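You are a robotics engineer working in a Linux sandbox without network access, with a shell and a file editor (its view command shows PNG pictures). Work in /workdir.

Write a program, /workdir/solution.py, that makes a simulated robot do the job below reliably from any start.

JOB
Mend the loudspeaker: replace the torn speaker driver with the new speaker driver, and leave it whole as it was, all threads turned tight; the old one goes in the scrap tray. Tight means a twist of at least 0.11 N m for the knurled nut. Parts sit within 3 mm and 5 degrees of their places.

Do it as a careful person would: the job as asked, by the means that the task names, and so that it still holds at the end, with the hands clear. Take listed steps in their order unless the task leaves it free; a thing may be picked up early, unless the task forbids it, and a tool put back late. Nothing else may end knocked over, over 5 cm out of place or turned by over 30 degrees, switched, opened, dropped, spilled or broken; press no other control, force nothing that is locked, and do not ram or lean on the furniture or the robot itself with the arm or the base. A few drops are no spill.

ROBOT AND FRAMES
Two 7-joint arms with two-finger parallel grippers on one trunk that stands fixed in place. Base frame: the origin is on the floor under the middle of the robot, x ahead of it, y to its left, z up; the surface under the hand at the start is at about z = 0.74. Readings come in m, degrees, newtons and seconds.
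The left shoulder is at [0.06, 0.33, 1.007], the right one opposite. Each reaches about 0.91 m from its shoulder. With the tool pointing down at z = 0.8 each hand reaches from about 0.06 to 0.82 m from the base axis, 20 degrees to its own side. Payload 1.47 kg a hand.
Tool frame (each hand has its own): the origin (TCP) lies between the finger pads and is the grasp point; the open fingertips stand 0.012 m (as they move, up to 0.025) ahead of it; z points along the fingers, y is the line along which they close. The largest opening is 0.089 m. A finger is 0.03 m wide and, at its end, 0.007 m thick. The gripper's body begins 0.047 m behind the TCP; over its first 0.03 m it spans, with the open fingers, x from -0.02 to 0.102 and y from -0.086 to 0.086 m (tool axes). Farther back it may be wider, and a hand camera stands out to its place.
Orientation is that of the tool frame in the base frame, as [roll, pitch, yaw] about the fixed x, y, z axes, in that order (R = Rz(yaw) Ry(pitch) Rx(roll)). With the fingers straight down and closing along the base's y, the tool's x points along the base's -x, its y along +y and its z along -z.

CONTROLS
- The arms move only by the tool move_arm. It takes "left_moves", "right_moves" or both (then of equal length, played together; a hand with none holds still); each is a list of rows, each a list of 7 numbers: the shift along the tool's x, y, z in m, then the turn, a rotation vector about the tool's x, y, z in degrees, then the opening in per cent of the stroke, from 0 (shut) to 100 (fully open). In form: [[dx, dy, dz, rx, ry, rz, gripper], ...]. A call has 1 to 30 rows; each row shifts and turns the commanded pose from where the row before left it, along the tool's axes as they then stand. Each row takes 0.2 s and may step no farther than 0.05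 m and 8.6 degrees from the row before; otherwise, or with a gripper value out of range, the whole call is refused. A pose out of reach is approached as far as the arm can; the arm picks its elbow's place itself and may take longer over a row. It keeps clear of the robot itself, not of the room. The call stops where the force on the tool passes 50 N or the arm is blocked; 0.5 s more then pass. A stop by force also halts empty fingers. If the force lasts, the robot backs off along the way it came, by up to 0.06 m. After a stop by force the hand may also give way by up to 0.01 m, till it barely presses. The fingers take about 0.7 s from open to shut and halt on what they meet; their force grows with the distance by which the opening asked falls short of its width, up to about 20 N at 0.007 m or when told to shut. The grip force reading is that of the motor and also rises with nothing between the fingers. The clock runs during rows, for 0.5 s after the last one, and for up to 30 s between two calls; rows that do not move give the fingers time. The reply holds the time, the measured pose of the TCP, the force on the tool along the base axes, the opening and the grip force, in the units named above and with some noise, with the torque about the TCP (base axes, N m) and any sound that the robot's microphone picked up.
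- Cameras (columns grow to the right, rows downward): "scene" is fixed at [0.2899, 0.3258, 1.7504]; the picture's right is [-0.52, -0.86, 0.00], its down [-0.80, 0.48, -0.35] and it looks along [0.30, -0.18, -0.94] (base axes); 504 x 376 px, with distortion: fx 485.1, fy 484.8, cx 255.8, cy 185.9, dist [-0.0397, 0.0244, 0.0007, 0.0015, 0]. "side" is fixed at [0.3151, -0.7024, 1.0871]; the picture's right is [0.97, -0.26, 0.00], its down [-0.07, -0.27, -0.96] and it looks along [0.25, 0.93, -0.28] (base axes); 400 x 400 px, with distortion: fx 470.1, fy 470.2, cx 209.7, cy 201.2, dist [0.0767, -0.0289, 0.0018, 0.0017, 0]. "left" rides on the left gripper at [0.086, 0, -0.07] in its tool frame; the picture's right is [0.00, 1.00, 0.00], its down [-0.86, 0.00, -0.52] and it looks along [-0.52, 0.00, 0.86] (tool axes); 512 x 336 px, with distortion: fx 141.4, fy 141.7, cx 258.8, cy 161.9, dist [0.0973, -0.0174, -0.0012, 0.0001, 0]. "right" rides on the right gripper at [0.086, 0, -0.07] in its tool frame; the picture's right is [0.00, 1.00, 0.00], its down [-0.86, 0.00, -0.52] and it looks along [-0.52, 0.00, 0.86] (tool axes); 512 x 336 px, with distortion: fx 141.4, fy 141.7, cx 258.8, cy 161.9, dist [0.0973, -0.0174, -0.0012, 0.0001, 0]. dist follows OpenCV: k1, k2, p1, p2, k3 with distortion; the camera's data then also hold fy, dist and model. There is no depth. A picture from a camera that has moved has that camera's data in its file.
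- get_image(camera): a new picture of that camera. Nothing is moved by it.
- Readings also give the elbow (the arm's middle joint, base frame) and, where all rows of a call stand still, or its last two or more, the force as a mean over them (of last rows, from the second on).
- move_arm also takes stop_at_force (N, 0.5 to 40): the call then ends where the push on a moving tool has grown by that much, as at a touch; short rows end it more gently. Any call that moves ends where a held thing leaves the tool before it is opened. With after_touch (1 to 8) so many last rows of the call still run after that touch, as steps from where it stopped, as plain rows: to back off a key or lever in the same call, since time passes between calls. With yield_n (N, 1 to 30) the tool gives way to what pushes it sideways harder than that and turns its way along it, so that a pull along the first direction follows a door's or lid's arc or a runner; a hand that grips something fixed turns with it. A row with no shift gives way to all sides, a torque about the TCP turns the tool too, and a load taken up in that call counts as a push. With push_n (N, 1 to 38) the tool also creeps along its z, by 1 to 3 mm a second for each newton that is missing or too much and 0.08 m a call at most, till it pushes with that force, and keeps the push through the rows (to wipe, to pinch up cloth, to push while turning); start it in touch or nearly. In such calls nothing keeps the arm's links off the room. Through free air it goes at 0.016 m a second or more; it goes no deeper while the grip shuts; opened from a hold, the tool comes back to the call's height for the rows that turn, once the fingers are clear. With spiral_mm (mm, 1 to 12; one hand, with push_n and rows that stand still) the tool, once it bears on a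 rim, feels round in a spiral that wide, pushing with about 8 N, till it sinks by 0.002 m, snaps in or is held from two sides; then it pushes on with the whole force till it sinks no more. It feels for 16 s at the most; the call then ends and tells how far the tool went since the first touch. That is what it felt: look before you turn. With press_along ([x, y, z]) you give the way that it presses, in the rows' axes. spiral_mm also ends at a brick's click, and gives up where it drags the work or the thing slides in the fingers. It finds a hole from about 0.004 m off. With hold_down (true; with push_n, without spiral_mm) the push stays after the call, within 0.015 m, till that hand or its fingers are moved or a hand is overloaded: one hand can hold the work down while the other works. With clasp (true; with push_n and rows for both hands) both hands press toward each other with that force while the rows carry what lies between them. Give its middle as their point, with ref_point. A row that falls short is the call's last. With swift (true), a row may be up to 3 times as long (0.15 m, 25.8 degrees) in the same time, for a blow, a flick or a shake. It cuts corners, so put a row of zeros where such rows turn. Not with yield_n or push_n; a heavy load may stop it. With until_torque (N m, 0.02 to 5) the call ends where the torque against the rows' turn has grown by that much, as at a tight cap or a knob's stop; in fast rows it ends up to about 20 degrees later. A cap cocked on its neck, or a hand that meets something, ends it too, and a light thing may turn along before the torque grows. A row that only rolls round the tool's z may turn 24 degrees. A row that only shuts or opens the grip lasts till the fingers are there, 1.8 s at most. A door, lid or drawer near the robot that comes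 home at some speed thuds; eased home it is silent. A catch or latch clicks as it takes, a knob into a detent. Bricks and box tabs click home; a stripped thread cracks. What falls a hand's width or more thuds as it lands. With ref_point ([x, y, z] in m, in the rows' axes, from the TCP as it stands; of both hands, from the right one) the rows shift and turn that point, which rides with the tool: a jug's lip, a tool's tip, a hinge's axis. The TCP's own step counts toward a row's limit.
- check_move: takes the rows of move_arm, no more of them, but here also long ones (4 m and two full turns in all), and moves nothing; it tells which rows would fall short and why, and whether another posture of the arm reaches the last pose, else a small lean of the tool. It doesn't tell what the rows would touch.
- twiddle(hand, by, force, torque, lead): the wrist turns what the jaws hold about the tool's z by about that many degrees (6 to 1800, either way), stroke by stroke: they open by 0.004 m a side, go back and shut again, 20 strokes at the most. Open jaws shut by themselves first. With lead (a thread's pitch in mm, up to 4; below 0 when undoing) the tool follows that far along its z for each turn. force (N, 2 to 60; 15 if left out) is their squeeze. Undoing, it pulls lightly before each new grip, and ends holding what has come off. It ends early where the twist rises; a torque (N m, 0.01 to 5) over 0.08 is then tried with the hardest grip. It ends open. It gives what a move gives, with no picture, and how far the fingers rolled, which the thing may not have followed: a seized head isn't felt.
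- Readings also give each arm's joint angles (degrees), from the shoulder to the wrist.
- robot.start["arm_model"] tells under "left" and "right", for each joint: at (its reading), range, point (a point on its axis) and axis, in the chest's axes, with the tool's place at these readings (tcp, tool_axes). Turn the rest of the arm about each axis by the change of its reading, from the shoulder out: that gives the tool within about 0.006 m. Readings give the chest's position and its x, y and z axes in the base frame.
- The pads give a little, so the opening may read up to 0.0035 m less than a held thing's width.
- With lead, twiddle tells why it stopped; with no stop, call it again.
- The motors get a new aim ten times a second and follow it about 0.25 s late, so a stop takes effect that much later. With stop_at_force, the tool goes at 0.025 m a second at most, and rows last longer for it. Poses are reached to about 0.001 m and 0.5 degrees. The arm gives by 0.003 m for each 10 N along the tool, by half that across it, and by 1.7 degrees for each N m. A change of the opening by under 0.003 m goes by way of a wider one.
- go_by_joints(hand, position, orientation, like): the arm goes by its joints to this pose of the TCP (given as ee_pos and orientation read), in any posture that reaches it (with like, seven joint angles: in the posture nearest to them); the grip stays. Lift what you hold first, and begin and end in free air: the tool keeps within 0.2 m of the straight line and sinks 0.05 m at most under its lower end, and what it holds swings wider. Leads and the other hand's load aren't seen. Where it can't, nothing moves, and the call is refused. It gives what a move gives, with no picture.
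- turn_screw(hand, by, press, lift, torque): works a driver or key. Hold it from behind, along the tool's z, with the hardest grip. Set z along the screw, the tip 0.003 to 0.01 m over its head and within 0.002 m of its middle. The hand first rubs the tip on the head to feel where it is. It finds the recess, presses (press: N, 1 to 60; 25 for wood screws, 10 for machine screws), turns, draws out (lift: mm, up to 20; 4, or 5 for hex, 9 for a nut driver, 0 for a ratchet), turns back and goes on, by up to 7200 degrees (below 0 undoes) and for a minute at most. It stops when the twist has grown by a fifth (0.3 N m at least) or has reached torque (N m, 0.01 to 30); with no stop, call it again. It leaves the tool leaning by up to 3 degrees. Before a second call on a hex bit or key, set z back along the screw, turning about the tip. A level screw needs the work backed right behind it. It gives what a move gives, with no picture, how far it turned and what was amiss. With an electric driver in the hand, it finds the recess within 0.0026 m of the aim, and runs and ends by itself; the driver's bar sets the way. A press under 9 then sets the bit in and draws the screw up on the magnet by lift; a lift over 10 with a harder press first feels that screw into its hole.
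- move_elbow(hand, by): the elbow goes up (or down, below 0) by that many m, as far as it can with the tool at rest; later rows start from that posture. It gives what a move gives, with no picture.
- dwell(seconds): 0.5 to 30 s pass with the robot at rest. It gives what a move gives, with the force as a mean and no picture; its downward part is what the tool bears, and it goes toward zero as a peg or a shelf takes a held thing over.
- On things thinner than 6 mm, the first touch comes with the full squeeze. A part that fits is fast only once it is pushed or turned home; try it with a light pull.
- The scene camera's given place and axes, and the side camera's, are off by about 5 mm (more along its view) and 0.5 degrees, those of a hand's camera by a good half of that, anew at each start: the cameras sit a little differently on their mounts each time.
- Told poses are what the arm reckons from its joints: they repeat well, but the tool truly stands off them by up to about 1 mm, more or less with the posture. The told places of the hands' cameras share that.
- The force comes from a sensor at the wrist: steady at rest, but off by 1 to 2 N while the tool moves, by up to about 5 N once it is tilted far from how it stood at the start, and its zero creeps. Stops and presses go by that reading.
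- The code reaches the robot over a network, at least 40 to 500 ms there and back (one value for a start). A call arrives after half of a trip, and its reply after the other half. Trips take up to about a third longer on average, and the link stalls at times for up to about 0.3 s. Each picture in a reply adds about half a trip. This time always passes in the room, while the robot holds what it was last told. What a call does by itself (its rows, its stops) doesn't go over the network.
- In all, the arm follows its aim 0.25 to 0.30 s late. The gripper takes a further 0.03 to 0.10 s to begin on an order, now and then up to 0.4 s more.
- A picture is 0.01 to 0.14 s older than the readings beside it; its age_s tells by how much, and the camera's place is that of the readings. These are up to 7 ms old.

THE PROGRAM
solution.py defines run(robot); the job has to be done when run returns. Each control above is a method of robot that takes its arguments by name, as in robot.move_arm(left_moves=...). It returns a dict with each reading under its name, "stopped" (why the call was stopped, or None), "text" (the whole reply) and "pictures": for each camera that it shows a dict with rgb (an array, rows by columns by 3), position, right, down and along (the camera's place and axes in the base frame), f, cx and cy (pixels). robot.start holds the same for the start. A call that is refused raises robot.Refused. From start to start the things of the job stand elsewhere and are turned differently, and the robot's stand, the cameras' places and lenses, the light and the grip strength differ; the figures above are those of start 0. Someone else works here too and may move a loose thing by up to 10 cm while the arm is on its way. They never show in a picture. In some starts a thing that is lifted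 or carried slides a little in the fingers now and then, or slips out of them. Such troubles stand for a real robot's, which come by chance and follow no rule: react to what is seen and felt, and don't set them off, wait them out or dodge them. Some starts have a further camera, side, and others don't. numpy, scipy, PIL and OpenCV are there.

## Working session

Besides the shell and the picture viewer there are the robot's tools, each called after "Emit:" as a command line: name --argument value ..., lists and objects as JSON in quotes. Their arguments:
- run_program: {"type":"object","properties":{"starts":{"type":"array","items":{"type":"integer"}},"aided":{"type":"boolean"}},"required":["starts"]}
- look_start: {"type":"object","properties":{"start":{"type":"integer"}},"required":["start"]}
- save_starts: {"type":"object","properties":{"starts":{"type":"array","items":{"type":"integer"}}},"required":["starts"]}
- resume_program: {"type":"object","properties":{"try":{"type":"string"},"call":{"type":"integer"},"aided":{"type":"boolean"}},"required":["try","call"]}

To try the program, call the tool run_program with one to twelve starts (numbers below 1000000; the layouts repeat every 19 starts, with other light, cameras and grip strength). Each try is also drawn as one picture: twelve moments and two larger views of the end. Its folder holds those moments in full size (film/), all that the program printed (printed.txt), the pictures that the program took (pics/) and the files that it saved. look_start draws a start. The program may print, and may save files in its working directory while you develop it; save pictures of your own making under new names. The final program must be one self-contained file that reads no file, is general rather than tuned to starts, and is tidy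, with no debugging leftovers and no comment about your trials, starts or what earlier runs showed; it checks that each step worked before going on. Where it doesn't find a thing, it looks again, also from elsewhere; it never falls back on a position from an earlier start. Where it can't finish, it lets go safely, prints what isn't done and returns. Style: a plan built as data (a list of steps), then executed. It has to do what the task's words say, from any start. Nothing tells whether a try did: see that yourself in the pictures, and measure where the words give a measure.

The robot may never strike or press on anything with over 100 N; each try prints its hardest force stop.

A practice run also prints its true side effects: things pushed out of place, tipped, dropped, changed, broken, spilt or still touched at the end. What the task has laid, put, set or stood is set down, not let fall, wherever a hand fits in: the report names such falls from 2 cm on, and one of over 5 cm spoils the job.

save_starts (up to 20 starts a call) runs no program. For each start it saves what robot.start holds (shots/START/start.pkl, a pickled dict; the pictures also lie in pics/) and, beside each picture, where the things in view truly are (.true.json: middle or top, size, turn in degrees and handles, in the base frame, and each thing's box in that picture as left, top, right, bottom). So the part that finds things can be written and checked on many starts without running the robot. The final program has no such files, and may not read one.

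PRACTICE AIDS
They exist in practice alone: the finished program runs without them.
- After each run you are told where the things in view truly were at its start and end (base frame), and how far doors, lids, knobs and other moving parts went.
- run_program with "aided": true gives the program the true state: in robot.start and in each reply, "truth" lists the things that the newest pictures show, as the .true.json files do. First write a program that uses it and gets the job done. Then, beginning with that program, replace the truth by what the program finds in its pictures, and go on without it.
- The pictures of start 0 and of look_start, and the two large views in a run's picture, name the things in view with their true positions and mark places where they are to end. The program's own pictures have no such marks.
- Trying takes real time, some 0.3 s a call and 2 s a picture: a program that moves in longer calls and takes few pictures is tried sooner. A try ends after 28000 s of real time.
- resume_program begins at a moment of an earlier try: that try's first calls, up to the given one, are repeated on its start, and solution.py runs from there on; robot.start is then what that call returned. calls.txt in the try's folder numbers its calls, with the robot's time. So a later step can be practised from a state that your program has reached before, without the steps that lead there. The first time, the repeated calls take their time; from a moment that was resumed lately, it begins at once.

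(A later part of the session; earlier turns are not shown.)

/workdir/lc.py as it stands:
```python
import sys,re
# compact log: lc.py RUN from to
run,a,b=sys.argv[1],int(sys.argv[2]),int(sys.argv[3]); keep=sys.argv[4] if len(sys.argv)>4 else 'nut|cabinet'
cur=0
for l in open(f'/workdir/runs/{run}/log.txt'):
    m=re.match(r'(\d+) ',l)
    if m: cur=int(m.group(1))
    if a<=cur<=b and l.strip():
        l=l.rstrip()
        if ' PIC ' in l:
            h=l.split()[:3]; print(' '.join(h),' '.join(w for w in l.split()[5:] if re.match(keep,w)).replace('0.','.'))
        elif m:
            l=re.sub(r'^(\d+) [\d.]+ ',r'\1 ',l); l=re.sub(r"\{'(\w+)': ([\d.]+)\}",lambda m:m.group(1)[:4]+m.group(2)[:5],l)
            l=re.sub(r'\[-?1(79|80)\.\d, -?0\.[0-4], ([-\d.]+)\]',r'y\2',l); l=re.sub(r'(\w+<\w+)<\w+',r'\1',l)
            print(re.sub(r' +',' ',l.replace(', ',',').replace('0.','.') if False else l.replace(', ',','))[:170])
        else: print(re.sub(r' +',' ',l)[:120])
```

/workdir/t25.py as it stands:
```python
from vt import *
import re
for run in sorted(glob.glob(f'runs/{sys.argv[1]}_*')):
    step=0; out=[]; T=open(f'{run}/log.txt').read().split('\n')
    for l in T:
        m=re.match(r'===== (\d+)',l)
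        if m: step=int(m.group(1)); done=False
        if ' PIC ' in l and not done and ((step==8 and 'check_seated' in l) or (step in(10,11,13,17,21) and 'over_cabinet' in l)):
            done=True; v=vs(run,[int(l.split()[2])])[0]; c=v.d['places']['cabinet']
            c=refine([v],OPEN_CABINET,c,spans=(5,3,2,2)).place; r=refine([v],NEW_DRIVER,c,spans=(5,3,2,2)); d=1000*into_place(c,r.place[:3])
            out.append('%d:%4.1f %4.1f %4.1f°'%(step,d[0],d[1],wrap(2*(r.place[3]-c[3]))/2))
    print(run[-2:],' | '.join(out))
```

Emit:
run_program --starts '[48,49,50,51,52,53,54,55,56,57,58,59]' --aided true

```text
start 48: the program ran to its end; ended at 1383 s after 781 calls; force stops 0; side effects: none; picture: runs/041_start48/film.png
truly, at the start (base frame, m): loudspeaker cabinet middle [0.628, 0.125, 0.783], turned -82.0 degrees; new speaker driver middle [0.486, 0.212, 0.761], turned -86.0 degrees; speaker grille middle [0.623, 0.157, 0.828], turned -82.0 degrees; speaker scrap top [0.574, -0.201, 0.744], turned -113.0 degrees; scrap tray middle [0.574, -0.201, 0.754], turned -113.0 degrees; spares tray middle [0.567, 0.416, 0.747], turned -118.0 degrees
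truly, at the end (base frame, m): loudspeaker cabinet middle [0.628, 0.126, 0.783], turned -82.0 degrees; new speaker driver middle [0.623, 0.158, 0.806], turned -82.0 degrees; speaker grille middle [0.623, 0.158, 0.828], turned -82.0 degrees; torn speaker driver middle [0.576, -0.202, 0.765], turned -114.0 degrees; speaker scrap top [0.574, -0.201, 0.744], turned -113.0 degrees
The loudspeaker is mended.

start 49: the program ran to its end; ended at 1556 s after 972 calls; force stops 0; side effects: none; picture: runs/041_start49/film.png
truly, at the start (base frame, m): loudspeaker cabinet middle [0.672, 0.047, 0.783], turned -55.0 degrees; new speaker driver middle [0.743, 0.273, 0.761], turned 172.0 degrees; speaker grille middle [0.654, 0.074, 0.828], turned -55.0 degrees; speaker scrap top [0.636, -0.239, 0.744], turned -58.0 degrees; spares tray middle [0.653, 0.342, 0.747], turned -106.0 degrees
truly, at the end (base frame, m): loudspeaker cabinet middle [0.671, 0.049, 0.783], turned -55.0 degrees; new speaker driver middle [0.653, 0.074, 0.806], turned -55.0 degrees; speaker grille middle [0.653, 0.075, 0.828], turned -55.0 degrees; torn speaker driver middle [0.631, -0.24, 0.765], turned 122.0 degrees; speaker scrap top [0.636, -0.239, 0.744], turned -58.0 degrees
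Setback while trying to put the torn driver in the scrap tray: the torn driver is not in the fingers.
Setback while trying to put the new driver in: the new driver is not in the fingers.
The loudspeaker is mended.

start 50: the program ran to its end; ended at 1636 s after 865 calls; force stops 0; side effects: none; picture: runs/041_start50/film.png
truly, at the start (base frame, m): loudspeaker cabinet middle [0.57, 0.087, 0.783], turned -100.0 degrees; new speaker driver middle [0.483, 0.42, 0.761], turned -38.0 degrees; speaker grille middle [0.576, 0.118, 0.828], turned -100.0 degrees; speaker scrap top [0.585, -0.19, 0.744], turned -103.0 degrees; scrap tray middle [0.585, -0.19, 0.754], turned -103.0 degrees; spares tray middle [0.675, 0.431, 0.747], turned -92.0 degrees
truly, at the end (base frame, m): loudspeaker cabinet middle [0.57, 0.088, 0.783], turned -100.0 degrees; new speaker driver middle [0.575, 0.12, 0.806], turned -100.0 degrees; speaker grille middle [0.575, 0.12, 0.828], turned -100.0 degrees; torn speaker driver middle [0.582, -0.188, 0.765], turned 78.0 degrees; speaker scrap top [0.585, -0.19, 0.744], turned -103.0 degrees
Setback while trying to put nut 3 on: the nut does not go over its stud.
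The loudspeaker is mended.

start 51: the program ran to its end; ended at 1387 s after 822 calls; force stops 0; side effects: none; picture: runs/041_start51/film.png
truly, at the start (base frame, m): loudspeaker cabinet middle [0.611, 0.114, 0.783], turned -110.0 degrees; new speaker driver middle [0.595, 0.455, 0.765], turned -21.0 degrees; speaker grille middle [0.622, 0.144, 0.828], turned -110.0 degrees; speaker scrap top [0.564, -0.222, 0.744], turned -104.0 degrees; scrap tray middle [0.564, -0.222, 0.754], turned -104.0 degrees; spares tray middle [0.628, 0.443, 0.747], turned -72.0 degrees
truly, at the end (base frame, m): loudspeaker cabinet middle [0.611, 0.114, 0.783], turned -110.0 degrees; new speaker driver middle [0.622, 0.145, 0.806], turned 70.0 degrees; speaker grille middle [0.622, 0.145, 0.828], turned -110.0 degrees; torn speaker driver middle [0.568, -0.228, 0.765], turned -105.0 degrees; speaker scrap top [0.564, -0.222, 0.744], turned -104.0 degrees
The loudspeaker is mended.

start 52: the program ran to its end; ended at 1282 s after 795 calls; force stops 0; side effects: none; picture: runs/041_start52/film.png
truly, at the start (base frame, m): loudspeaker cabinet middle [0.558, 0.125, 0.783], turned -101.0 degrees; new speaker driver middle [0.65, 0.482, 0.765], turned 166.0 degrees; speaker grille middle [0.564, 0.156, 0.828], turned -101.0 degrees; speaker scrap top [0.602, -0.194, 0.744], turned -62.0 degrees; scrap tray middle [0.602, -0.194, 0.754], turned -62.0 degrees
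truly, at the end (base frame, m): loudspeaker cabinet middle [0.557, 0.126, 0.783], turned -101.0 degrees; new speaker driver middle [0.564, 0.158, 0.806], turned 79.0 degrees; speaker grille middle [0.564, 0.157, 0.828], turned -101.0 degrees; torn speaker driver middle [0.602, -0.192, 0.765], turned -62.0 degrees; speaker scrap top [0.602, -0.194, 0.744], turned -62.0 degrees
The loudspeaker is mended.

start 53: the program ran to its end; ended at 1436 s after 781 calls; force stops 0; side effects: none; picture: runs/041_start53/film.png
truly, at the start (base frame, m): loudspeaker cabinet middle [0.693, 0.145, 0.783], turned -53.0 degrees; new speaker driver middle [0.607, 0.427, 0.761], turned 35.0 degrees; speaker grille middle [0.674, 0.17, 0.828], turned -53.0 degrees; speaker scrap top [0.707, -0.165, 0.744], turned -97.0 degrees; scrap tray middle [0.707, -0.165, 0.754], turned -97.0 degrees
truly, at the end (base frame, m): loudspeaker cabinet middle [0.693, 0.146, 0.783], turned -53.0 degrees; new speaker driver middle [0.674, 0.17, 0.806], turned -53.0 degrees; speaker grille middle [0.673, 0.171, 0.828], turned -53.0 degrees; torn speaker driver middle [0.706, -0.162, 0.765], turned -97.0 degrees; speaker scrap top [0.707, -0.165, 0.744], turned -97.0 degrees
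The loudspeaker is mended.

start 54: the program ran to its end; ended at 1324 s after 756 calls; force stops 0; side effects: none; picture: runs/041_start54/film.png
truly, at the start (base frame, m): loudspeaker cabinet middle [0.536, 0.046, 0.783], turned -53.0 degrees; new speaker driver middle [0.663, 0.312, 0.761], turned -151.0 degrees; speaker grille middle [0.516, 0.071, 0.828], turned -53.0 degrees; speaker scrap top [0.506, -0.25, 0.744], turned -102.0 degrees; scrap tray middle [0.506, -0.25, 0.754], turned -102.0 degrees; spares tray middle [0.517, 0.338, 0.747], turned -116.0 degrees
truly, at the end (base frame, m): loudspeaker cabinet middle [0.535, 0.046, 0.783], turned -52.0 degrees; new speaker driver middle [0.515, 0.072, 0.806], turned 128.0 degrees; speaker grille middle [0.515, 0.071, 0.828], turned -52.0 degrees; torn speaker driver middle [0.504, -0.247, 0.765], turned -101.0 degrees; speaker scrap top [0.506, -0.25, 0.744], turned -102.0 degrees
The loudspeaker is mended.

start 55: the program ran to its end; ended at 1438 s after 730 calls; force stops 0; side effects: none; picture: runs/041_start55/film.png
truly, at the start (base frame, m): loudspeaker cabinet middle [0.545, 0.145, 0.783], turned -57.0 degrees; new speaker driver middle [0.743, 0.299, 0.761], turned -68.0 degrees; speaker grille middle [0.527, 0.172, 0.828], turned -57.0 degrees; speaker scrap top [0.598, -0.122, 0.744], turned -89.0 degrees; scrap tray middle [0.598, -0.122, 0.754], turned -89.0 degrees; spares tray middle [0.665, 0.401, 0.747], turned -86.0 degrees
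truly, at the end (base frame, m): loudspeaker cabinet middle [0.542, 0.146, 0.783], turned -57.0 degrees; new speaker driver middle [0.525, 0.173, 0.806], turned -57.0 degrees; speaker grille middle [0.525, 0.173, 0.828], turned -57.0 degrees; torn speaker driver middle [0.598, -0.121, 0.765], turned -89.0 degrees; speaker scrap top [0.598, -0.122, 0.744], turned -89.0 degrees
The loudspeaker is mended.

start 56: the program ran to its end; ended at 1529 s after 783 calls; force stops 0; side effects: none; picture: runs/041_start56/film.png
truly, at the start (base frame, m): loudspeaker cabinet middle [0.408, 0.021, 0.783], turned -121.0 degrees; new speaker driver middle [0.622, 0.231, 0.761], turned 87.0 degrees; speaker grille middle [0.424, 0.049, 0.828], turned -121.0 degrees; speaker scrap top [0.464, -0.284, 0.744], turned -59.0 degrees; scrap tray middle [0.464, -0.284, 0.754], turned -59.0 degrees; spares tray middle [0.509, 0.312, 0.747], turned -98.0 degrees
truly, at the end (base frame, m): loudspeaker cabinet middle [0.408, 0.022, 0.783], turned -121.0 degrees; new speaker driver middle [0.424, 0.05, 0.806], turned 60.0 degrees; speaker grille middle [0.424, 0.05, 0.828], turned -120.0 degrees; torn speaker driver middle [0.465, -0.285, 0.765], turned -58.0 degrees; speaker scrap top [0.464, -0.284, 0.744], turned -59.0 degrees; pilot bulb middle [0.55, 0.51, 0.765], turned -90.0 degrees
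The loudspeaker is mended.

start 57: the program ran to its end; ended at 1385 s after 792 calls; force stops 0; side effects: none; picture: runs/041_start57/film.png
truly, at the start (base frame, m): loudspeaker cabinet middle [0.588, 0.153, 0.783], turned -124.0 degrees; new speaker driver middle [0.548, 0.477, 0.765], turned 170.0 degrees; speaker grille middle [0.606, 0.18, 0.828], turned -124.0 degrees; speaker scrap top [0.593, -0.145, 0.744], turned -104.0 degrees; scrap tray middle [0.593, -0.145, 0.754], turned -104.0 degrees; spares tray middle [0.562, 0.416, 0.747], turned -80.0 degrees
truly, at the end (base frame, m): loudspeaker cabinet middle [0.587, 0.154, 0.783], turned -124.0 degrees; new speaker driver middle [0.605, 0.18, 0.806], turned -124.0 degrees; speaker grille middle [0.605, 0.18, 0.828], turned -124.0 degrees; torn speaker driver middle [0.593, -0.141, 0.765], turned -104.0 degrees; speaker scrap top [0.593, -0.145, 0.744], turned -104.0 degrees
The loudspeaker is mended.

start 58: the program ran to its end; ended at 1414 s after 779 calls; force stops 0; side effects: none; picture: runs/041_start58/film.png
truly, at the start (base frame, m): loudspeaker cabinet middle [0.717, 0.173, 0.783], turned -94.0 degrees; new speaker driver middle [0.497, 0.45, 0.761], turned 15.0 degrees; speaker grille middle [0.719, 0.205, 0.828], turned -94.0 degrees; speaker scrap top [0.597, -0.167, 0.744], turned -69.0 degrees; scrap tray middle [0.597, -0.167, 0.754], turned -69.0 degrees
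truly, at the end (base frame, m): loudspeaker cabinet middle [0.716, 0.174, 0.783], turned -94.0 degrees; new speaker driver middle [0.717, 0.206, 0.806], turned -94.0 degrees; speaker grille middle [0.717, 0.206, 0.828], turned -94.0 degrees; torn speaker driver middle [0.6, -0.162, 0.765], turned -69.0 degrees; speaker scrap top [0.597, -0.167, 0.744], turned -69.0 degrees
The loudspeaker is mended.

start 59: the program ran to its end; ended at 1553 s after 780 calls; force stops 0; side effects: none; picture: runs/041_start59/film.png
truly, at the start (base frame, m): loudspeaker cabinet middle [0.528, 0.06, 0.783], turned -104.0 degrees; new speaker driver middle [0.719, 0.27, 0.761], turned 33.0 degrees; speaker grille middle [0.535, 0.091, 0.828], turned -104.0 degrees; speaker scrap top [0.614, -0.221, 0.744], turned -102.0 degrees; spares tray middle [0.589, 0.387, 0.747], turned -125.0 degrees; scrap tray middle [0.614, -0.221, 0.754], turned -102.0 degrees
truly, at the end (base frame, m): loudspeaker cabinet middle [0.527, 0.062, 0.783], turned -103.0 degrees; new speaker driver middle [0.534, 0.093, 0.806], turned -103.0 degrees; speaker grille middle [0.534, 0.093, 0.828], turned -103.0 degrees; torn speaker driver middle [0.616, -0.219, 0.765], turned 77.0 degrees; speaker scrap top [0.614, -0.221, 0.744], turned -102.0 degrees
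The loudspeaker is mended.
```

```bash
cd /workdir; sed -i 's/(step==8 and/(step in (8,9) and/; s/step in(10,11,13,17,21)/step in(22,)/' t25.py; python3 t25.py 041; for n in $(grep -B1 '!!!!!' runs/041_start49/log.txt | grep -o '^[0-9]* [0-9.]* [lr] ' | cut -d' ' -f1) $(grep -B4 '!!!!!' runs/041_start49/log.txt | grep 'left the tool' | cut -d' ' -f1); do echo $n; done | sort -u | while read n; do python3 lc.py 041_start49 $((n-5)) $((n+2)) 'torn|new' | cut -c1-150 | grep -v refine; echo; done
```

```text
48 8: 0.2 -0.2  0.1° | 9: 0.4  0.5  0.2° | 22: 0.2 -0.1 -0.1°
49 8: 0.1  0.8 -0.2° | 9: 0.1 -0.1  0.2° | 22: 0.3 -0.2 -0.1°
50 8: 0.3 -0.2 -0.3° | 9:-0.4  0.4  0.1° | 22:-0.5  0.2 -0.0°
51 8: 0.7  0.1 -0.7° | 9:-0.1 -0.4 -0.3° | 22:-0.4 -0.1 -0.1°
52 8: 0.4  0.7 -0.0° | 9:-0.5  0.6 -0.1° | 22:-0.7  0.1 -0.1°
53 8: 0.2 -0.2 -0.0° | 9: 0.5  0.4 -0.2° | 22: 0.7 -0.0 -0.1°
54 8:-0.1 -0.2  0.8° | 9:-0.3  0.1  0.0° | 22:-0.3 -0.1 -0.2°
55 8: 0.5 -0.1  0.4° | 9:-0.1  1.0 -0.1° | 22: 0.2  0.3 -0.0°
56 8: 0.2 -0.4 -0.7° | 9:-0.0  0.2  0.2° | 22:-0.2  0.0  0.2°
57 8: 0.0 -0.2  0.5° | 9: 0.8 -0.2 -0.1° | 22: 0.6 -0.1  0.0°
58 8: 0.0  0.5 -0.0° | 9:-0.6  1.1 -0.1° | 22:-0.6 -0.1 -0.4°
59 8: 0.5 -0.0  0.2° | 9:-0.4 -0.1  0.0° | 22:-0.2  0.1 -0.0°
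343 l glide<take [0.5345,0.269,0.8456] y-56.9 F [0.1,0.1,0.1] T 0.02 w 0.0763 0.1
344 l lower<take stop4.0 [0.5341,0.2694,0.7867] y-56.9 F [0.2,0.3,0.3] T 0.02 w 0.0763 0.1
345 l fingers<take [0.534,0.2695,0.7867] y-56.9 F [0.18,0.19,0.1] T 0.03 w 0.0521 23.0
346 l rise<take [0.5337,0.2694,0.8015] y-56.9 F [0.4,-0.1,-1.8] T 0.02 w 0.0521 22.7
347 l rise<carry [0.5338,0.2697,0.9113] y-56.9 F [0.0,0.1,-1.5] T 0.02 w 0.0521 22.7
348 l glide<hover [0.5349,0.2699,0.9125] y91.7 F [0.2,0.1,-0.1] T 0.03 w 0.0 13.2 row 8 the held thing left the tool ['heard: thud']
349 l glide<hover [0.4841,0.2099,0.9103] y120.2 F [0.2,0.0,-0.2] T 0.02 w 0.0 12.2
350 l travel<hover [0.4852,0.2097,0.9104] y120.1 F [0.0,0.0,0.1] T 0.02 w 0.0 12.9
!!!!! Setback('the torn driver is not in the fingers')

345 l fingers<take [0.534,0.2695,0.7867] y-56.9 F [0.18,0.19,0.1] T 0.03 w 0.0521 23.0
346 l rise<take [0.5337,0.2694,0.8015] y-56.9 F [0.4,-0.1,-1.8] T 0.02 w 0.0521 22.7
347 l rise<carry [0.5338,0.2697,0.9113] y-56.9 F [0.0,0.1,-1.5] T 0.02 w 0.0521 22.7
348 l glide<hover [0.5349,0.2699,0.9125] y91.7 F [0.2,0.1,-0.1] T 0.03 w 0.0 13.2 row 8 the held thing left the tool ['heard: thud']
349 l glide<hover [0.4841,0.2099,0.9103] y120.2 F [0.2,0.0,-0.2] T 0.02 w 0.0 12.2
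350 l travel<hover [0.4852,0.2097,0.9104] y120.1 F [0.0,0.0,0.1] T 0.02 w 0.0 12.9
!!!!! Setback('the torn driver is not in the fingers')
351 l look<dev_pics [0.4852,0.2096,0.9103] y120.0 F [-0.02,0.0,0.08] T 0.01 w 0.0 12.3
352 PIC 30 new:[([.743,.273,.761],172.0,0)] torn:[([.543,.268,.762],-102.0,0)]

464 PIC 44 new:[([.743,.273,.761],172.0,0)] torn:[([.631,-.24,.765],122.0,0)]
465 l glide<take [0.7428,0.2723,0.8473] y-7.6 F [-0.1,-0.1,0.1] T 0.04 w 0.0763 0.1
466 l lower<take stop4.0 [0.7423,0.2726,0.7864] y-7.6 F [0.2,0.3,0.0] T 0.03 w 0.0763 0.1
467 l fingers<take [0.7425,0.2724,0.7865] y-7.5 F [-0.25,0.63,0.45] T 0.03 w 0.0521 23.0
468 l rise<take [0.7424,0.2722,0.8021] y-7.5 F [0.1,0.2,-1.5] T 0.03 w 0.0521 22.5
469 l rise<carry [0.7428,0.2723,0.9107] y-7.5 F [0.0,-0.1,0.2] T 0.02 w 0.0 12.8 row 3 the held thing left the tool
!!!!! Setback('the new driver is not in the fingers')
470 l look<dev_pics [0.7427,0.2723,0.9106] y-7.5 F [-0.01,0.02,0.17] T 0.04 w 0.0 12.9
471 PIC 45 new:[([.737,.316,.767],-176.0,57)] torn:[([.631,-.24,.765],122.0,0)]
```

```bash
cd /workdir && n=$(grep -m1 "put nut 3 on" runs/041_start50/log.txt | awk '{print $NF}'); python3 lc.py 041_start50 $((n+4)) $((n+85)) 'nut' | grep -v "refine\|rise<slip\|glide<slip\|search" | cut -c1-175 | head -48
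```

```text
521 l glide<hover [0.5281,0.0787,0.8852] y-10.0 F [0.7,0.0,0.6] T -0.01 w 0.0264 0.1
522 l travel<hover [0.5278,0.0789,0.8854] y-10.0 F [0.6,0.0,0.7] T -0.03 w 0.0264 0.0
523 l look<over_cabinet [0.5278,0.0789,0.8854] y-10.0 F [0.87,0.03,0.66] T -0.02 w 0.0264 0.2
524 PIC 47 nut:[([.57,.183,.826],-172.0,0),([.624,.16,.823],-104.0,0),([.528,.078,.823],-87.0,0),([.582,.055,.826],-118.0,0)]
 find_bore [0.5276 0.0788 0.8314] off [-0.1563 -0.0231]
525 l glide<grip_nut [0.5278,0.0793,0.865] y-10.0 F [0.4,0.1,0.5] T -0.02 w 0.0264 0.1
526 l lower<grip_nut stop3.0 [0.5283,0.0789,0.8472] y-10.0 F [0.3,0.1,0.5] T -0.01 w 0.0264 0.1
527 l fingers<grip_nut [0.5283,0.0789,0.8472] y-10.0 F [0.28,0.07,0.49] T -0.02 w 0.0132 27.5
530 l lower<slip_over_stud stop2.0 [0.5492,0.0617,0.8592] y-10.0 F [0.3,0.1,1.0] T -0.01 w 0.0132 27.4 row 7 TOUCH
533 l lower<slip_over_stud stop2.0 [0.5493,0.062,0.8592] y-10.0 F [0.8,0.2,1.1] T -0.02 w 0.0132 28.0 row 7 TOUCH
536 l lower<slip_over_stud stop2.0 [0.548,0.0622,0.8582] y-10.0 F [0.7,-0.1,0.7] T -0.01 w 0.0132 27.9 row 7 TOUCH
539 l lower<slip_over_stud stop2.0 [0.5493,0.0624,0.8593] y-10.0 F [0.7,-0.3,1.0] T -0.02 w 0.0132 27.7 row 7 TOUCH
542 l lower<slip_over_stud stop2.0 [0.5484,0.0617,0.8587] y-10.0 F [-0.1,0.0,0.4] T -0.02 w 0.0132 27.6 row 7 TOUCH
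545 l lower<slip_over_stud stop2.0 [0.5484,0.0625,0.8589] y-10.0 F [0.5,0.0,0.6] T -0.02 w 0.0128 27.7 row 7 TOUCH
548 l lower<slip_over_stud stop2.0 [0.5495,0.0611,0.8592] y-10.0 F [1.2,-0.2,0.9] T -0.02 w 0.0128 27.8 row 6 TOUCH
551 l lower<slip_over_stud stop2.0 [0.5505,0.0616,0.8592] y-10.0 F [0.5,0.0,0.7] T -0.02 w 0.0128 28.2 row 7 TOUCH
554 l lower<slip_over_stud stop2.0 [0.5506,0.0627,0.8593] y-10.0 F [1.0,-0.1,1.0] T -0.01 w 0.0128 27.5 row 7 TOUCH
557 l lower<slip_over_stud stop2.0 [0.5492,0.0632,0.8592] y-10.0 F [0.8,-0.2,0.7] T -0.01 w 0.0128 28.2 row 6 TOUCH
560 l lower<slip_over_stud stop2.0 [0.5477,0.0632,0.8588] y-10.0 F [0.6,-0.7,0.7] T -0.03 w 0.0128 28.0 row 7 TOUCH
563 l lower<slip_over_stud stop2.0 [0.5474,0.0624,0.8581] y-10.0 F [0.7,-0.5,0.4] T -0.01 w 0.0128 27.9 row 7 TOUCH
566 l lower<slip_over_stud stop2.0 [0.5471,0.0611,0.8578] y-10.0 F [0.9,-0.1,1.1] T -0.02 w 0.0128 27.7 row 7 TOUCH
569 l lower<slip_over_stud stop2.0 [0.5489,0.0602,0.8592] y-10.0 F [0.8,-0.3,0.8] T -0.01 w 0.0128 27.9 row 7 TOUCH
572 l lower<slip_over_stud stop2.0 [0.5498,0.0606,0.8594] y-10.0 F [0.9,0.0,1.2] T -0.01 w 0.0128 27.9 row 7 TOUCH
!!!!! Setback('the nut does not go over its stud')
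573 l look<dev_pics [0.5498,0.0606,0.8594] y-10.0 F [0.86,-0.05,0.94] T -0.02 w 0.0128 28.2
574 PIC 48 nut:[([.57,.183,.826],-172.0,0),([.624,.16,.823],-104.0,0),([.551,.06,.835],-78.0,0),([.582,.055,.826],-118.0,0)]
575 PIC 49 nut:[([.57,.183,.826],-172.0,0),([.624,.16,.823],-104.0,0),([.551,.06,.835],-78.0,0),([.582,.055,.826],-118.0,0)]
576 l load<nut_is_caught [0.5497,0.0606,0.8594] y-10.0 F [0.77,0.09,0.98] T -0.01 w 0.0128 27.5
577 l nut_is_caught<put_nut_away [0.5497,0.0605,0.8613] y-10.0 F [0.8,-0.3,0.4] T -0.03 w 0.0128 28.3
578 l load<nut_is_caught [0.5497,0.0605,0.8612] y-10.0 F [0.69,-0.09,0.73] T -0.02 w 0.0128 27.8
579 l rise<put_nut_away [0.5494,0.0605,0.8853] y-10.0 F [1.0,0.0,0.4] T -0.02 w 0.0128 27.8
580 l look<put_nut_away [0.5495,0.0604,0.8852] y-10.0 F [0.9,0.14,0.47] T -0.01 w 0.0128 28.1
581 PIC 50 nut:[([.57,.183,.826],-172.0,0),([.624,.16,.823],-104.0,0),([.551,.06,.861],-78.0,0),([.582,.055,.826],-118.0,0)]
582 l glide<park_nut [0.5273,0.0788,0.8851] y-10.0 F [0.6,0.1,0.6] T -0.02 w 0.0128 27.8
583 l lower<park_nut stop1.5 [0.5274,0.0793,0.8473] y-10.0 F [0.9,-0.2,1.6] T -0.01 w 0.0128 27.7 row 22 TOUCH
584 l fingers<release_nut [0.5274,0.0793,0.8473] y-10.0 F [0.88,-0.03,0.86] T -0.01 w 0.0224 0.0
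585 l rise<release_nut [0.527,0.0796,0.8799] y-10.0 F [0.9,-0.3,0.6] T -0.01 w 0.0224 0.1
586 l rise<empty_hands [0.5272,0.0792,0.9095] y-10.0 F [0.4,0.5,0.4] T 0.0 w 0.0224 0.1
587 l glide<hover [0.5362,0.1274,0.9649] y-10.0 F [0.8,-0.1,0.3] T -0.02 w 0.0224 0.0
588 l travel<hover [0.5364,0.1275,0.9652] y-10.0 F [1.3,-0.2,0.6] T -0.01 w 0.0224 0.1
589 l look<glance [0.5364,0.1275,0.9652] y-10.0 F [1.18,-0.04,0.63] T -0.01 w 0.0224 0.0
590 PIC 51 nut:[([.57,.183,.826],-172.0,0),([.624,.16,.823],-104.0,0),([.529,.079,.823],-78.0,0),([.582,.055,.826],-118.0,0)]
===== 14 put nut 3 on after call 590
591 l fingers<fit_nut [0.5364,0.1275,0.9652] y-10.0 F [1.16,-0.03,0.58] T 0.0 w 0.0264 0.2
592 l glide<hover [0.5283,0.0787,0.8852] y-10.0 F [0.5,0.0,1.1] T -0.02 w 0.0264 0.0
593 l look<over_cabinet [0.528,0.0788,0.8853] y-10.0 F [0.59,0.29,0.42] T -0.01 w 0.0264 0.0
594 PIC 52 nut:[([.57,.183,.826],-172.0,0),([.624,.16,.823],-104.0,0),([.529,.079,.823],-78.0,0),([.582,.055,.826],-118.0,0)]
 find_bore [0.5276 0.0793 0.8314] off [0.1484 0.5509]
```

```bash
cd /workdir && wc -l parts/*.py && cat build.sh && cat parts/1_head.py
```

```text
   49 parts/1_head.py
  393 parts/2_vision.py
  235 parts/3_motion.py
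  776 parts/4_job.py
   47 parts/5_plan.py
   79 parts/8_dev.py
   18 parts/collect.py
 1597 total
#!/bin/bash
cd /workdir
if [ "$1" = final ]; then cat parts/[1-5]_*.py > solution.py; else cat parts/[1-5]_*.py parts/8_dev.py > solution.py; echo "RESUME=${1:-None}; STOP=${2:-None}; SMALL=True; DEBUGPICS=True" > devcfg.py; fi
python3 -m pyflakes solution.py 2>/dev/null | grep -v "RESUME\|STOP\|SMALL"; python3 -m py_compile solution.py
"""Mend the loudspeaker: grille off, nuts off, driver exchanged, nuts on and tight, grille on.

Lengths are in metres and angles in degrees. A place is (x, y, z, yaw) in the base frame.
"""
import re
from collections import namedtuple
from contextlib import suppress
from itertools import product

import cv2
import numpy as np
from scipy.spatial.transform import Rotation

TABLE = 0.74
BAFFLE = 0.815


class Setback(Exception):
    """A step did not work out; it may be tried again."""


def wrap(angle):
    return (angle + 180.0) % 360.0 - 180.0


def about_z(yaw):
    return Rotation.from_euler("z", yaw, degrees=True).as_matrix()


def pointing_down(yaw):
    """Tool axes with the fingers straight down and the tool's x at this yaw."""
    return about_z(yaw) @ np.diag([1.0, -1.0, -1.0])


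def apart(place, other):
    """How far two places differ, counting 0.001 for each degree."""
    return max(np.linalg.norm(place[:2] - other[:2]), 0.001 * abs(wrap(place[3] - other[3])))


def from_place(place, points):
    """Points of a thing's own frame, in the base frame."""
    return np.asarray(points) @ about_z(place[3]).T + place[:3]


def into_place(place, points):
    """Points of the base frame, in a thing's own frame."""
    return (np.asarray(points) - place[:3]) @ about_z(place[3])
```

```bash
cd /workdir && cat parts/3_motion.py
```

```text
# ------------------------------------------------------------------------------------- one arm

STROKE = 0.0888
REACH = 0.70
CLEAR_HEIGHT = 0.91
UPPER_ARM, FOREARM = (0.293, 0.0525), (0.3425, 0.0775)
WRIST = (0.076, 0.247)


def fingertips(width):
    """How far the fingertips stand ahead of the TCP at an opening."""
    return np.interp(width, (0.0, 0.014, 0.027, 0.040, 0.052, 0.059, 0.071, 0.089),
                     (0.024, 0.025, 0.025, 0.0241, 0.0225, 0.0212, 0.0184, 0.012))


class Arm:
    """One arm with its gripper and camera. It keeps track of the commanded pose (the aim)."""

    def __init__(self, robot, side):
        self.robot, self.side = robot, side
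        self.sign = 1 if side == "left" else -1
        self.shoulder = np.array([0.06, 0.33 * self.sign, 1.007])
        self.reply = robot.start
        self.datum = np.zeros(3)
        self.aim, self.axes = self.pose()
        self.opening = min(STROKE, self.read("grip_width"))
        camera = robot.start["pictures"][side]
        self.eye = (np.array(camera["position"]) - self.aim) @ self.axes
        self.eye_axes = {name: np.array(camera[name]) @ self.axes for name in ("right", "down", "along")}
        self.mount = np.zeros(6)
        self.aim_is_sure = True
        self.sounds = []

    def read(self, name):
        return self.reply[f"{self.side}_{name}"]

    def pose(self):
        axes = Rotation.from_euler("xyz", self.read("orientation"), degrees=True).as_matrix()
        return self.read("ee_pos") - self.datum, axes

    def place(self):
        position, axes = self.pose()
        return np.append(position, np.degrees(np.arctan2(axes[1, 0], axes[0, 0])))

    @property
    def yaw(self):
        return np.degrees(np.arctan2(self.axes[1, 0], self.axes[0, 0]))

    def distance(self, point):
        return np.linalg.norm(np.asarray(point[:2]) - self.shoulder[:2])

    def bearing(self, point):
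        """The yaw at which the wrist is in the middle of its range with the tool at this point."""
        return np.degrees(np.arctan2(point[1] - self.shoulder[1], point[0] - self.shoulder[0]))

    def wrist(self):
        """How far the wrist is twisted from the middle of its range."""
        return wrap(self.yaw - self.bearing(self.aim))

    def easy_yaw(self, point, yaw):
        """This yaw or its opposite, whichever twists the wrist less."""
        return wrap(yaw if abs(wrap(yaw - self.bearing(point))) <= 90 else yaw + 180)

    def within_reach(self, point):
        """The point, drawn toward the shoulder as far as its height calls for."""
        rise = point[2] + WRIST[1] - self.shoulder[2]
        span = np.hypot(*UPPER_ARM) + np.hypot(*FOREARM) - 0.008
        limit = np.sqrt(span ** 2 - rise ** 2) + WRIST[0]
        share = min(1.0, limit / self.distance(point))
        return np.append(self.shoulder[:2] + share * (point[:2] - self.shoulder[:2]), point[2])

    def posture(self, point, yaw):
        """Joint angles that hold the tool there, pointing down, with the elbow up."""
        out, rise = self.distance(point) - WRIST[0], point[2] + WRIST[1] - self.shoulder[2]
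        upper, fore, span = np.hypot(*UPPER_ARM), np.hypot(*FOREARM), np.hypot(out, rise)
        at_shoulder = np.arccos(min(1.0, (upper ** 2 + span ** 2 - fore ** 2) / (2 * upper * span)))
        at_wrist = np.arccos(min(1.0, (fore ** 2 + span ** 2 - upper ** 2) / (2 * fore * span)))
        lean = np.arctan2(out, rise)
        second = np.degrees(lean - at_shoulder - np.arctan2(*UPPER_ARM[::-1]))
        both = np.degrees(lean + at_wrist + np.arctan2(*FOREARM[::-1]))
        bearing = self.bearing(point)
        return [-self.sign * bearing, second, 0, both - second, 0, 180 - both,
                self.sign * wrap(yaw - bearing)]

    def row(self, shift=(0, 0, 0), turn=(0, 0, 0)):
        return [*map(float, shift), *map(float, turn), float(100 * self.opening / STROKE)]

    def rows_to(self, position, axes, step):
        turn = Rotation.from_matrix(self.axes.T @ axes).as_rotvec(degrees=True)
        shift = position - self.aim
        count = int(np.ceil(max(np.linalg.norm(shift) / step, np.linalg.norm(turn) / 8.0, 1)))
        rows, now = [], self.axes
        for _ in range(count):
            rows.append(self.row(now.T @ shift / count, turn / count))
            now = now @ Rotation.from_rotvec(turn / count, degrees=True).as_matrix()
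        return rows

    def rows_turning(self, angle, per_row=24.0):
        """Rows that roll the tool about its own axis; a positive angle is anticlockwise from above."""
        count = int(np.ceil(abs(angle) / per_row - 1e-6))
        return [self.row(turn=(0, 0, -angle / count)) for _ in range(count)]

    def play(self, rows, **options):
        """Run the rows. Returns why they were cut short, or None."""
        for first in range(0, len(rows), 30):
            part, start = rows[first:first + 30], self.aim
            self.reply = self.robot.move_arm(**{f"{self.side}_moves": part}, **options)
            self.sounds += [word for line in self.reply["text"].splitlines() if line.startswith("heard")
                            for word in re.findall("snap|pop", line)]
            for row in part:
                self.aim = self.aim + self.axes @ row[:3]
                self.axes = self.axes @ Rotation.from_rotvec(row[3:6], degrees=True).as_matrix()
            stopped = self.reply["stopped"]
            position, way = self.pose()[0], self.aim - start
            if stopped and "row's line" in stopped and way @ way > 1e-8:
                self.aim = start + way * (way @ (position - start)) / (way @ way)
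            elif stopped or "push_n" in options or np.linalg.norm(position - self.aim) > 0.004:
                self.resync()
            if stopped:
                return stopped
        return None

    def resync(self):
        """Take the measured pose for the aim, after a move that did not end where it was told to."""
        self.aim, self.axes = self.pose()
        self.aim_is_sure = False

    def move(self, position, axes=None, step=0.04, **options):
        """Go straight to a pose."""
        position = np.array(position[:3], float)
        axes = self.axes if axes is None else axes
        return self.play(self.rows_to(position, axes, step), **options)

    def glide(self, position, yaw=None, step=0.04):
        """Go straight through free air, pointing down, and make sure of having arrived."""
        position = np.array(position[:3], float)
        yaw = self.yaw if yaw is None else yaw
        twist = wrap(yaw - self.bearing(position)) - self.wrist()
        if abs(twist) > 30:
            self.play(self.rows_turning(twist))
        for _ in range(2):
            stopped = self.move(position, pointing_down(yaw), step)
            if stopped:
                raise Setback(f"the {self.side} arm was {stopped}")
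            if self.miss(position, yaw) < 0.0025:
                return
            self.resync()
        if self.miss(position, yaw) > 0.004:
            raise Setback(f"the {self.side} hand cannot get to {np.round(position, 3)}")

    def miss(self, position, yaw):
        """How far the tool is off a pose, counting 0.002 for each degree."""
        here, axes = self.pose()
        angle = Rotation.from_matrix(axes.T @ pointing_down(yaw)).magnitude()
        return max(np.linalg.norm(here - position), 0.002 * np.degrees(angle))

    def travel(self, position, yaw):
        """Go by the joints, which also restores the elbow-up posture and a known aim."""
        position = np.array(position[:3], float)
        try:
            self.reply = self.robot.go_by_joints(
                hand=self.side, position=(position + self.datum).tolist(),
                orientation=[180.0, 0.0, float(wrap(yaw))],
                like=[float(angle) for angle in self.posture(position, yaw)])
        except self.robot.Refused:
            return self.glide(position, yaw)
        if self.reply["stopped"] or self.miss(position, yaw) > 0.004:
            self.resync()
            raise Setback(f"the {self.side} arm did not arrive: {self.reply['stopped']}")
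        self.aim, self.axes, self.aim_is_sure = position, pointing_down(yaw), True

    def hover(self, point, height, yaw):
        """Go up to a height that is well clear of everything, and over a point."""
        self.rise(min(height, CLEAR_HEIGHT))
        position = self.within_reach(np.append(point[:2], height))
        if np.linalg.norm(position[:2] - self.aim[:2]) > 0.12:
            self.rise(CLEAR_HEIGHT)
            self.glide(self.within_reach(np.append(point[:2], max(height, CLEAR_HEIGHT))), yaw)
        if self.miss(position, yaw) > 0.0013:
            self.glide(position, yaw)
        if not self.aim_is_sure or abs(self.read("joint angles")[2]) > 20:
            self.travel(position, yaw)

    def rest(self):
        """Stand aside, off the table and out of the other arm's way."""
        position = np.array([0.25, 0.55 * self.sign, 1.08])
        if self.miss(position, 0.0) > 0.01:
            self.rise(1.03)
            self.travel(position, 0.0)

    def rise(self, height, step=0.04):
        """Go straight up to at least this height."""
        if self.aim[2] < height:
            return self.move(self.within_reach(np.append(self.aim[:2], height)), step=step)

    def lower(self, height, force=3.0, step=0.003):
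        """Go straight down to this height or to a touch. Returns whether it touched."""
        return self.move([*self.aim[:2], height], step=step, stop_at_force=force) is not None

    def heard_snap(self):
        return self.sounds[-1:] == ["snap"]

    def fingers(self, opening):
        """Set the opening and return the width that the fingers come to."""
        self.opening = opening
        self.play([self.row()])
        return self.read("grip_width")

    def holds(self, width):
        """Whether the fingers are shut on something wider than this."""
        return self.opening == 0 and self.read("grip_width") > width

    def load(self):
        """The upward force on the resting tool."""
        self.play([self.row()] * 3)
        return self.read("mean force")[2]

    def twist(self):
        """The anticlockwise torque on the resting tool, as a mean of several readings."""
        readings = [self.read("ft_torque")[2]]
        for _ in range(3):
            self.play([self.row()])
            readings.append(self.read("ft_torque")[2])
        return np.mean(readings)

    def look(self):
        """A picture, placed by the tool's own readings, so that what is seen and what is felt agree."""
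        self.play([self.row()])
        position, axes = self.pose()
        picture = dict(self.robot.get_image(camera=self.side)["pictures"][self.side],
                       position=position + axes @ self.eye,
                       **{name: axes @ axis for name, axis in self.eye_axes.items()})
        return View(picture, self.mount, (position, axes), self.read("grip_width"))
```

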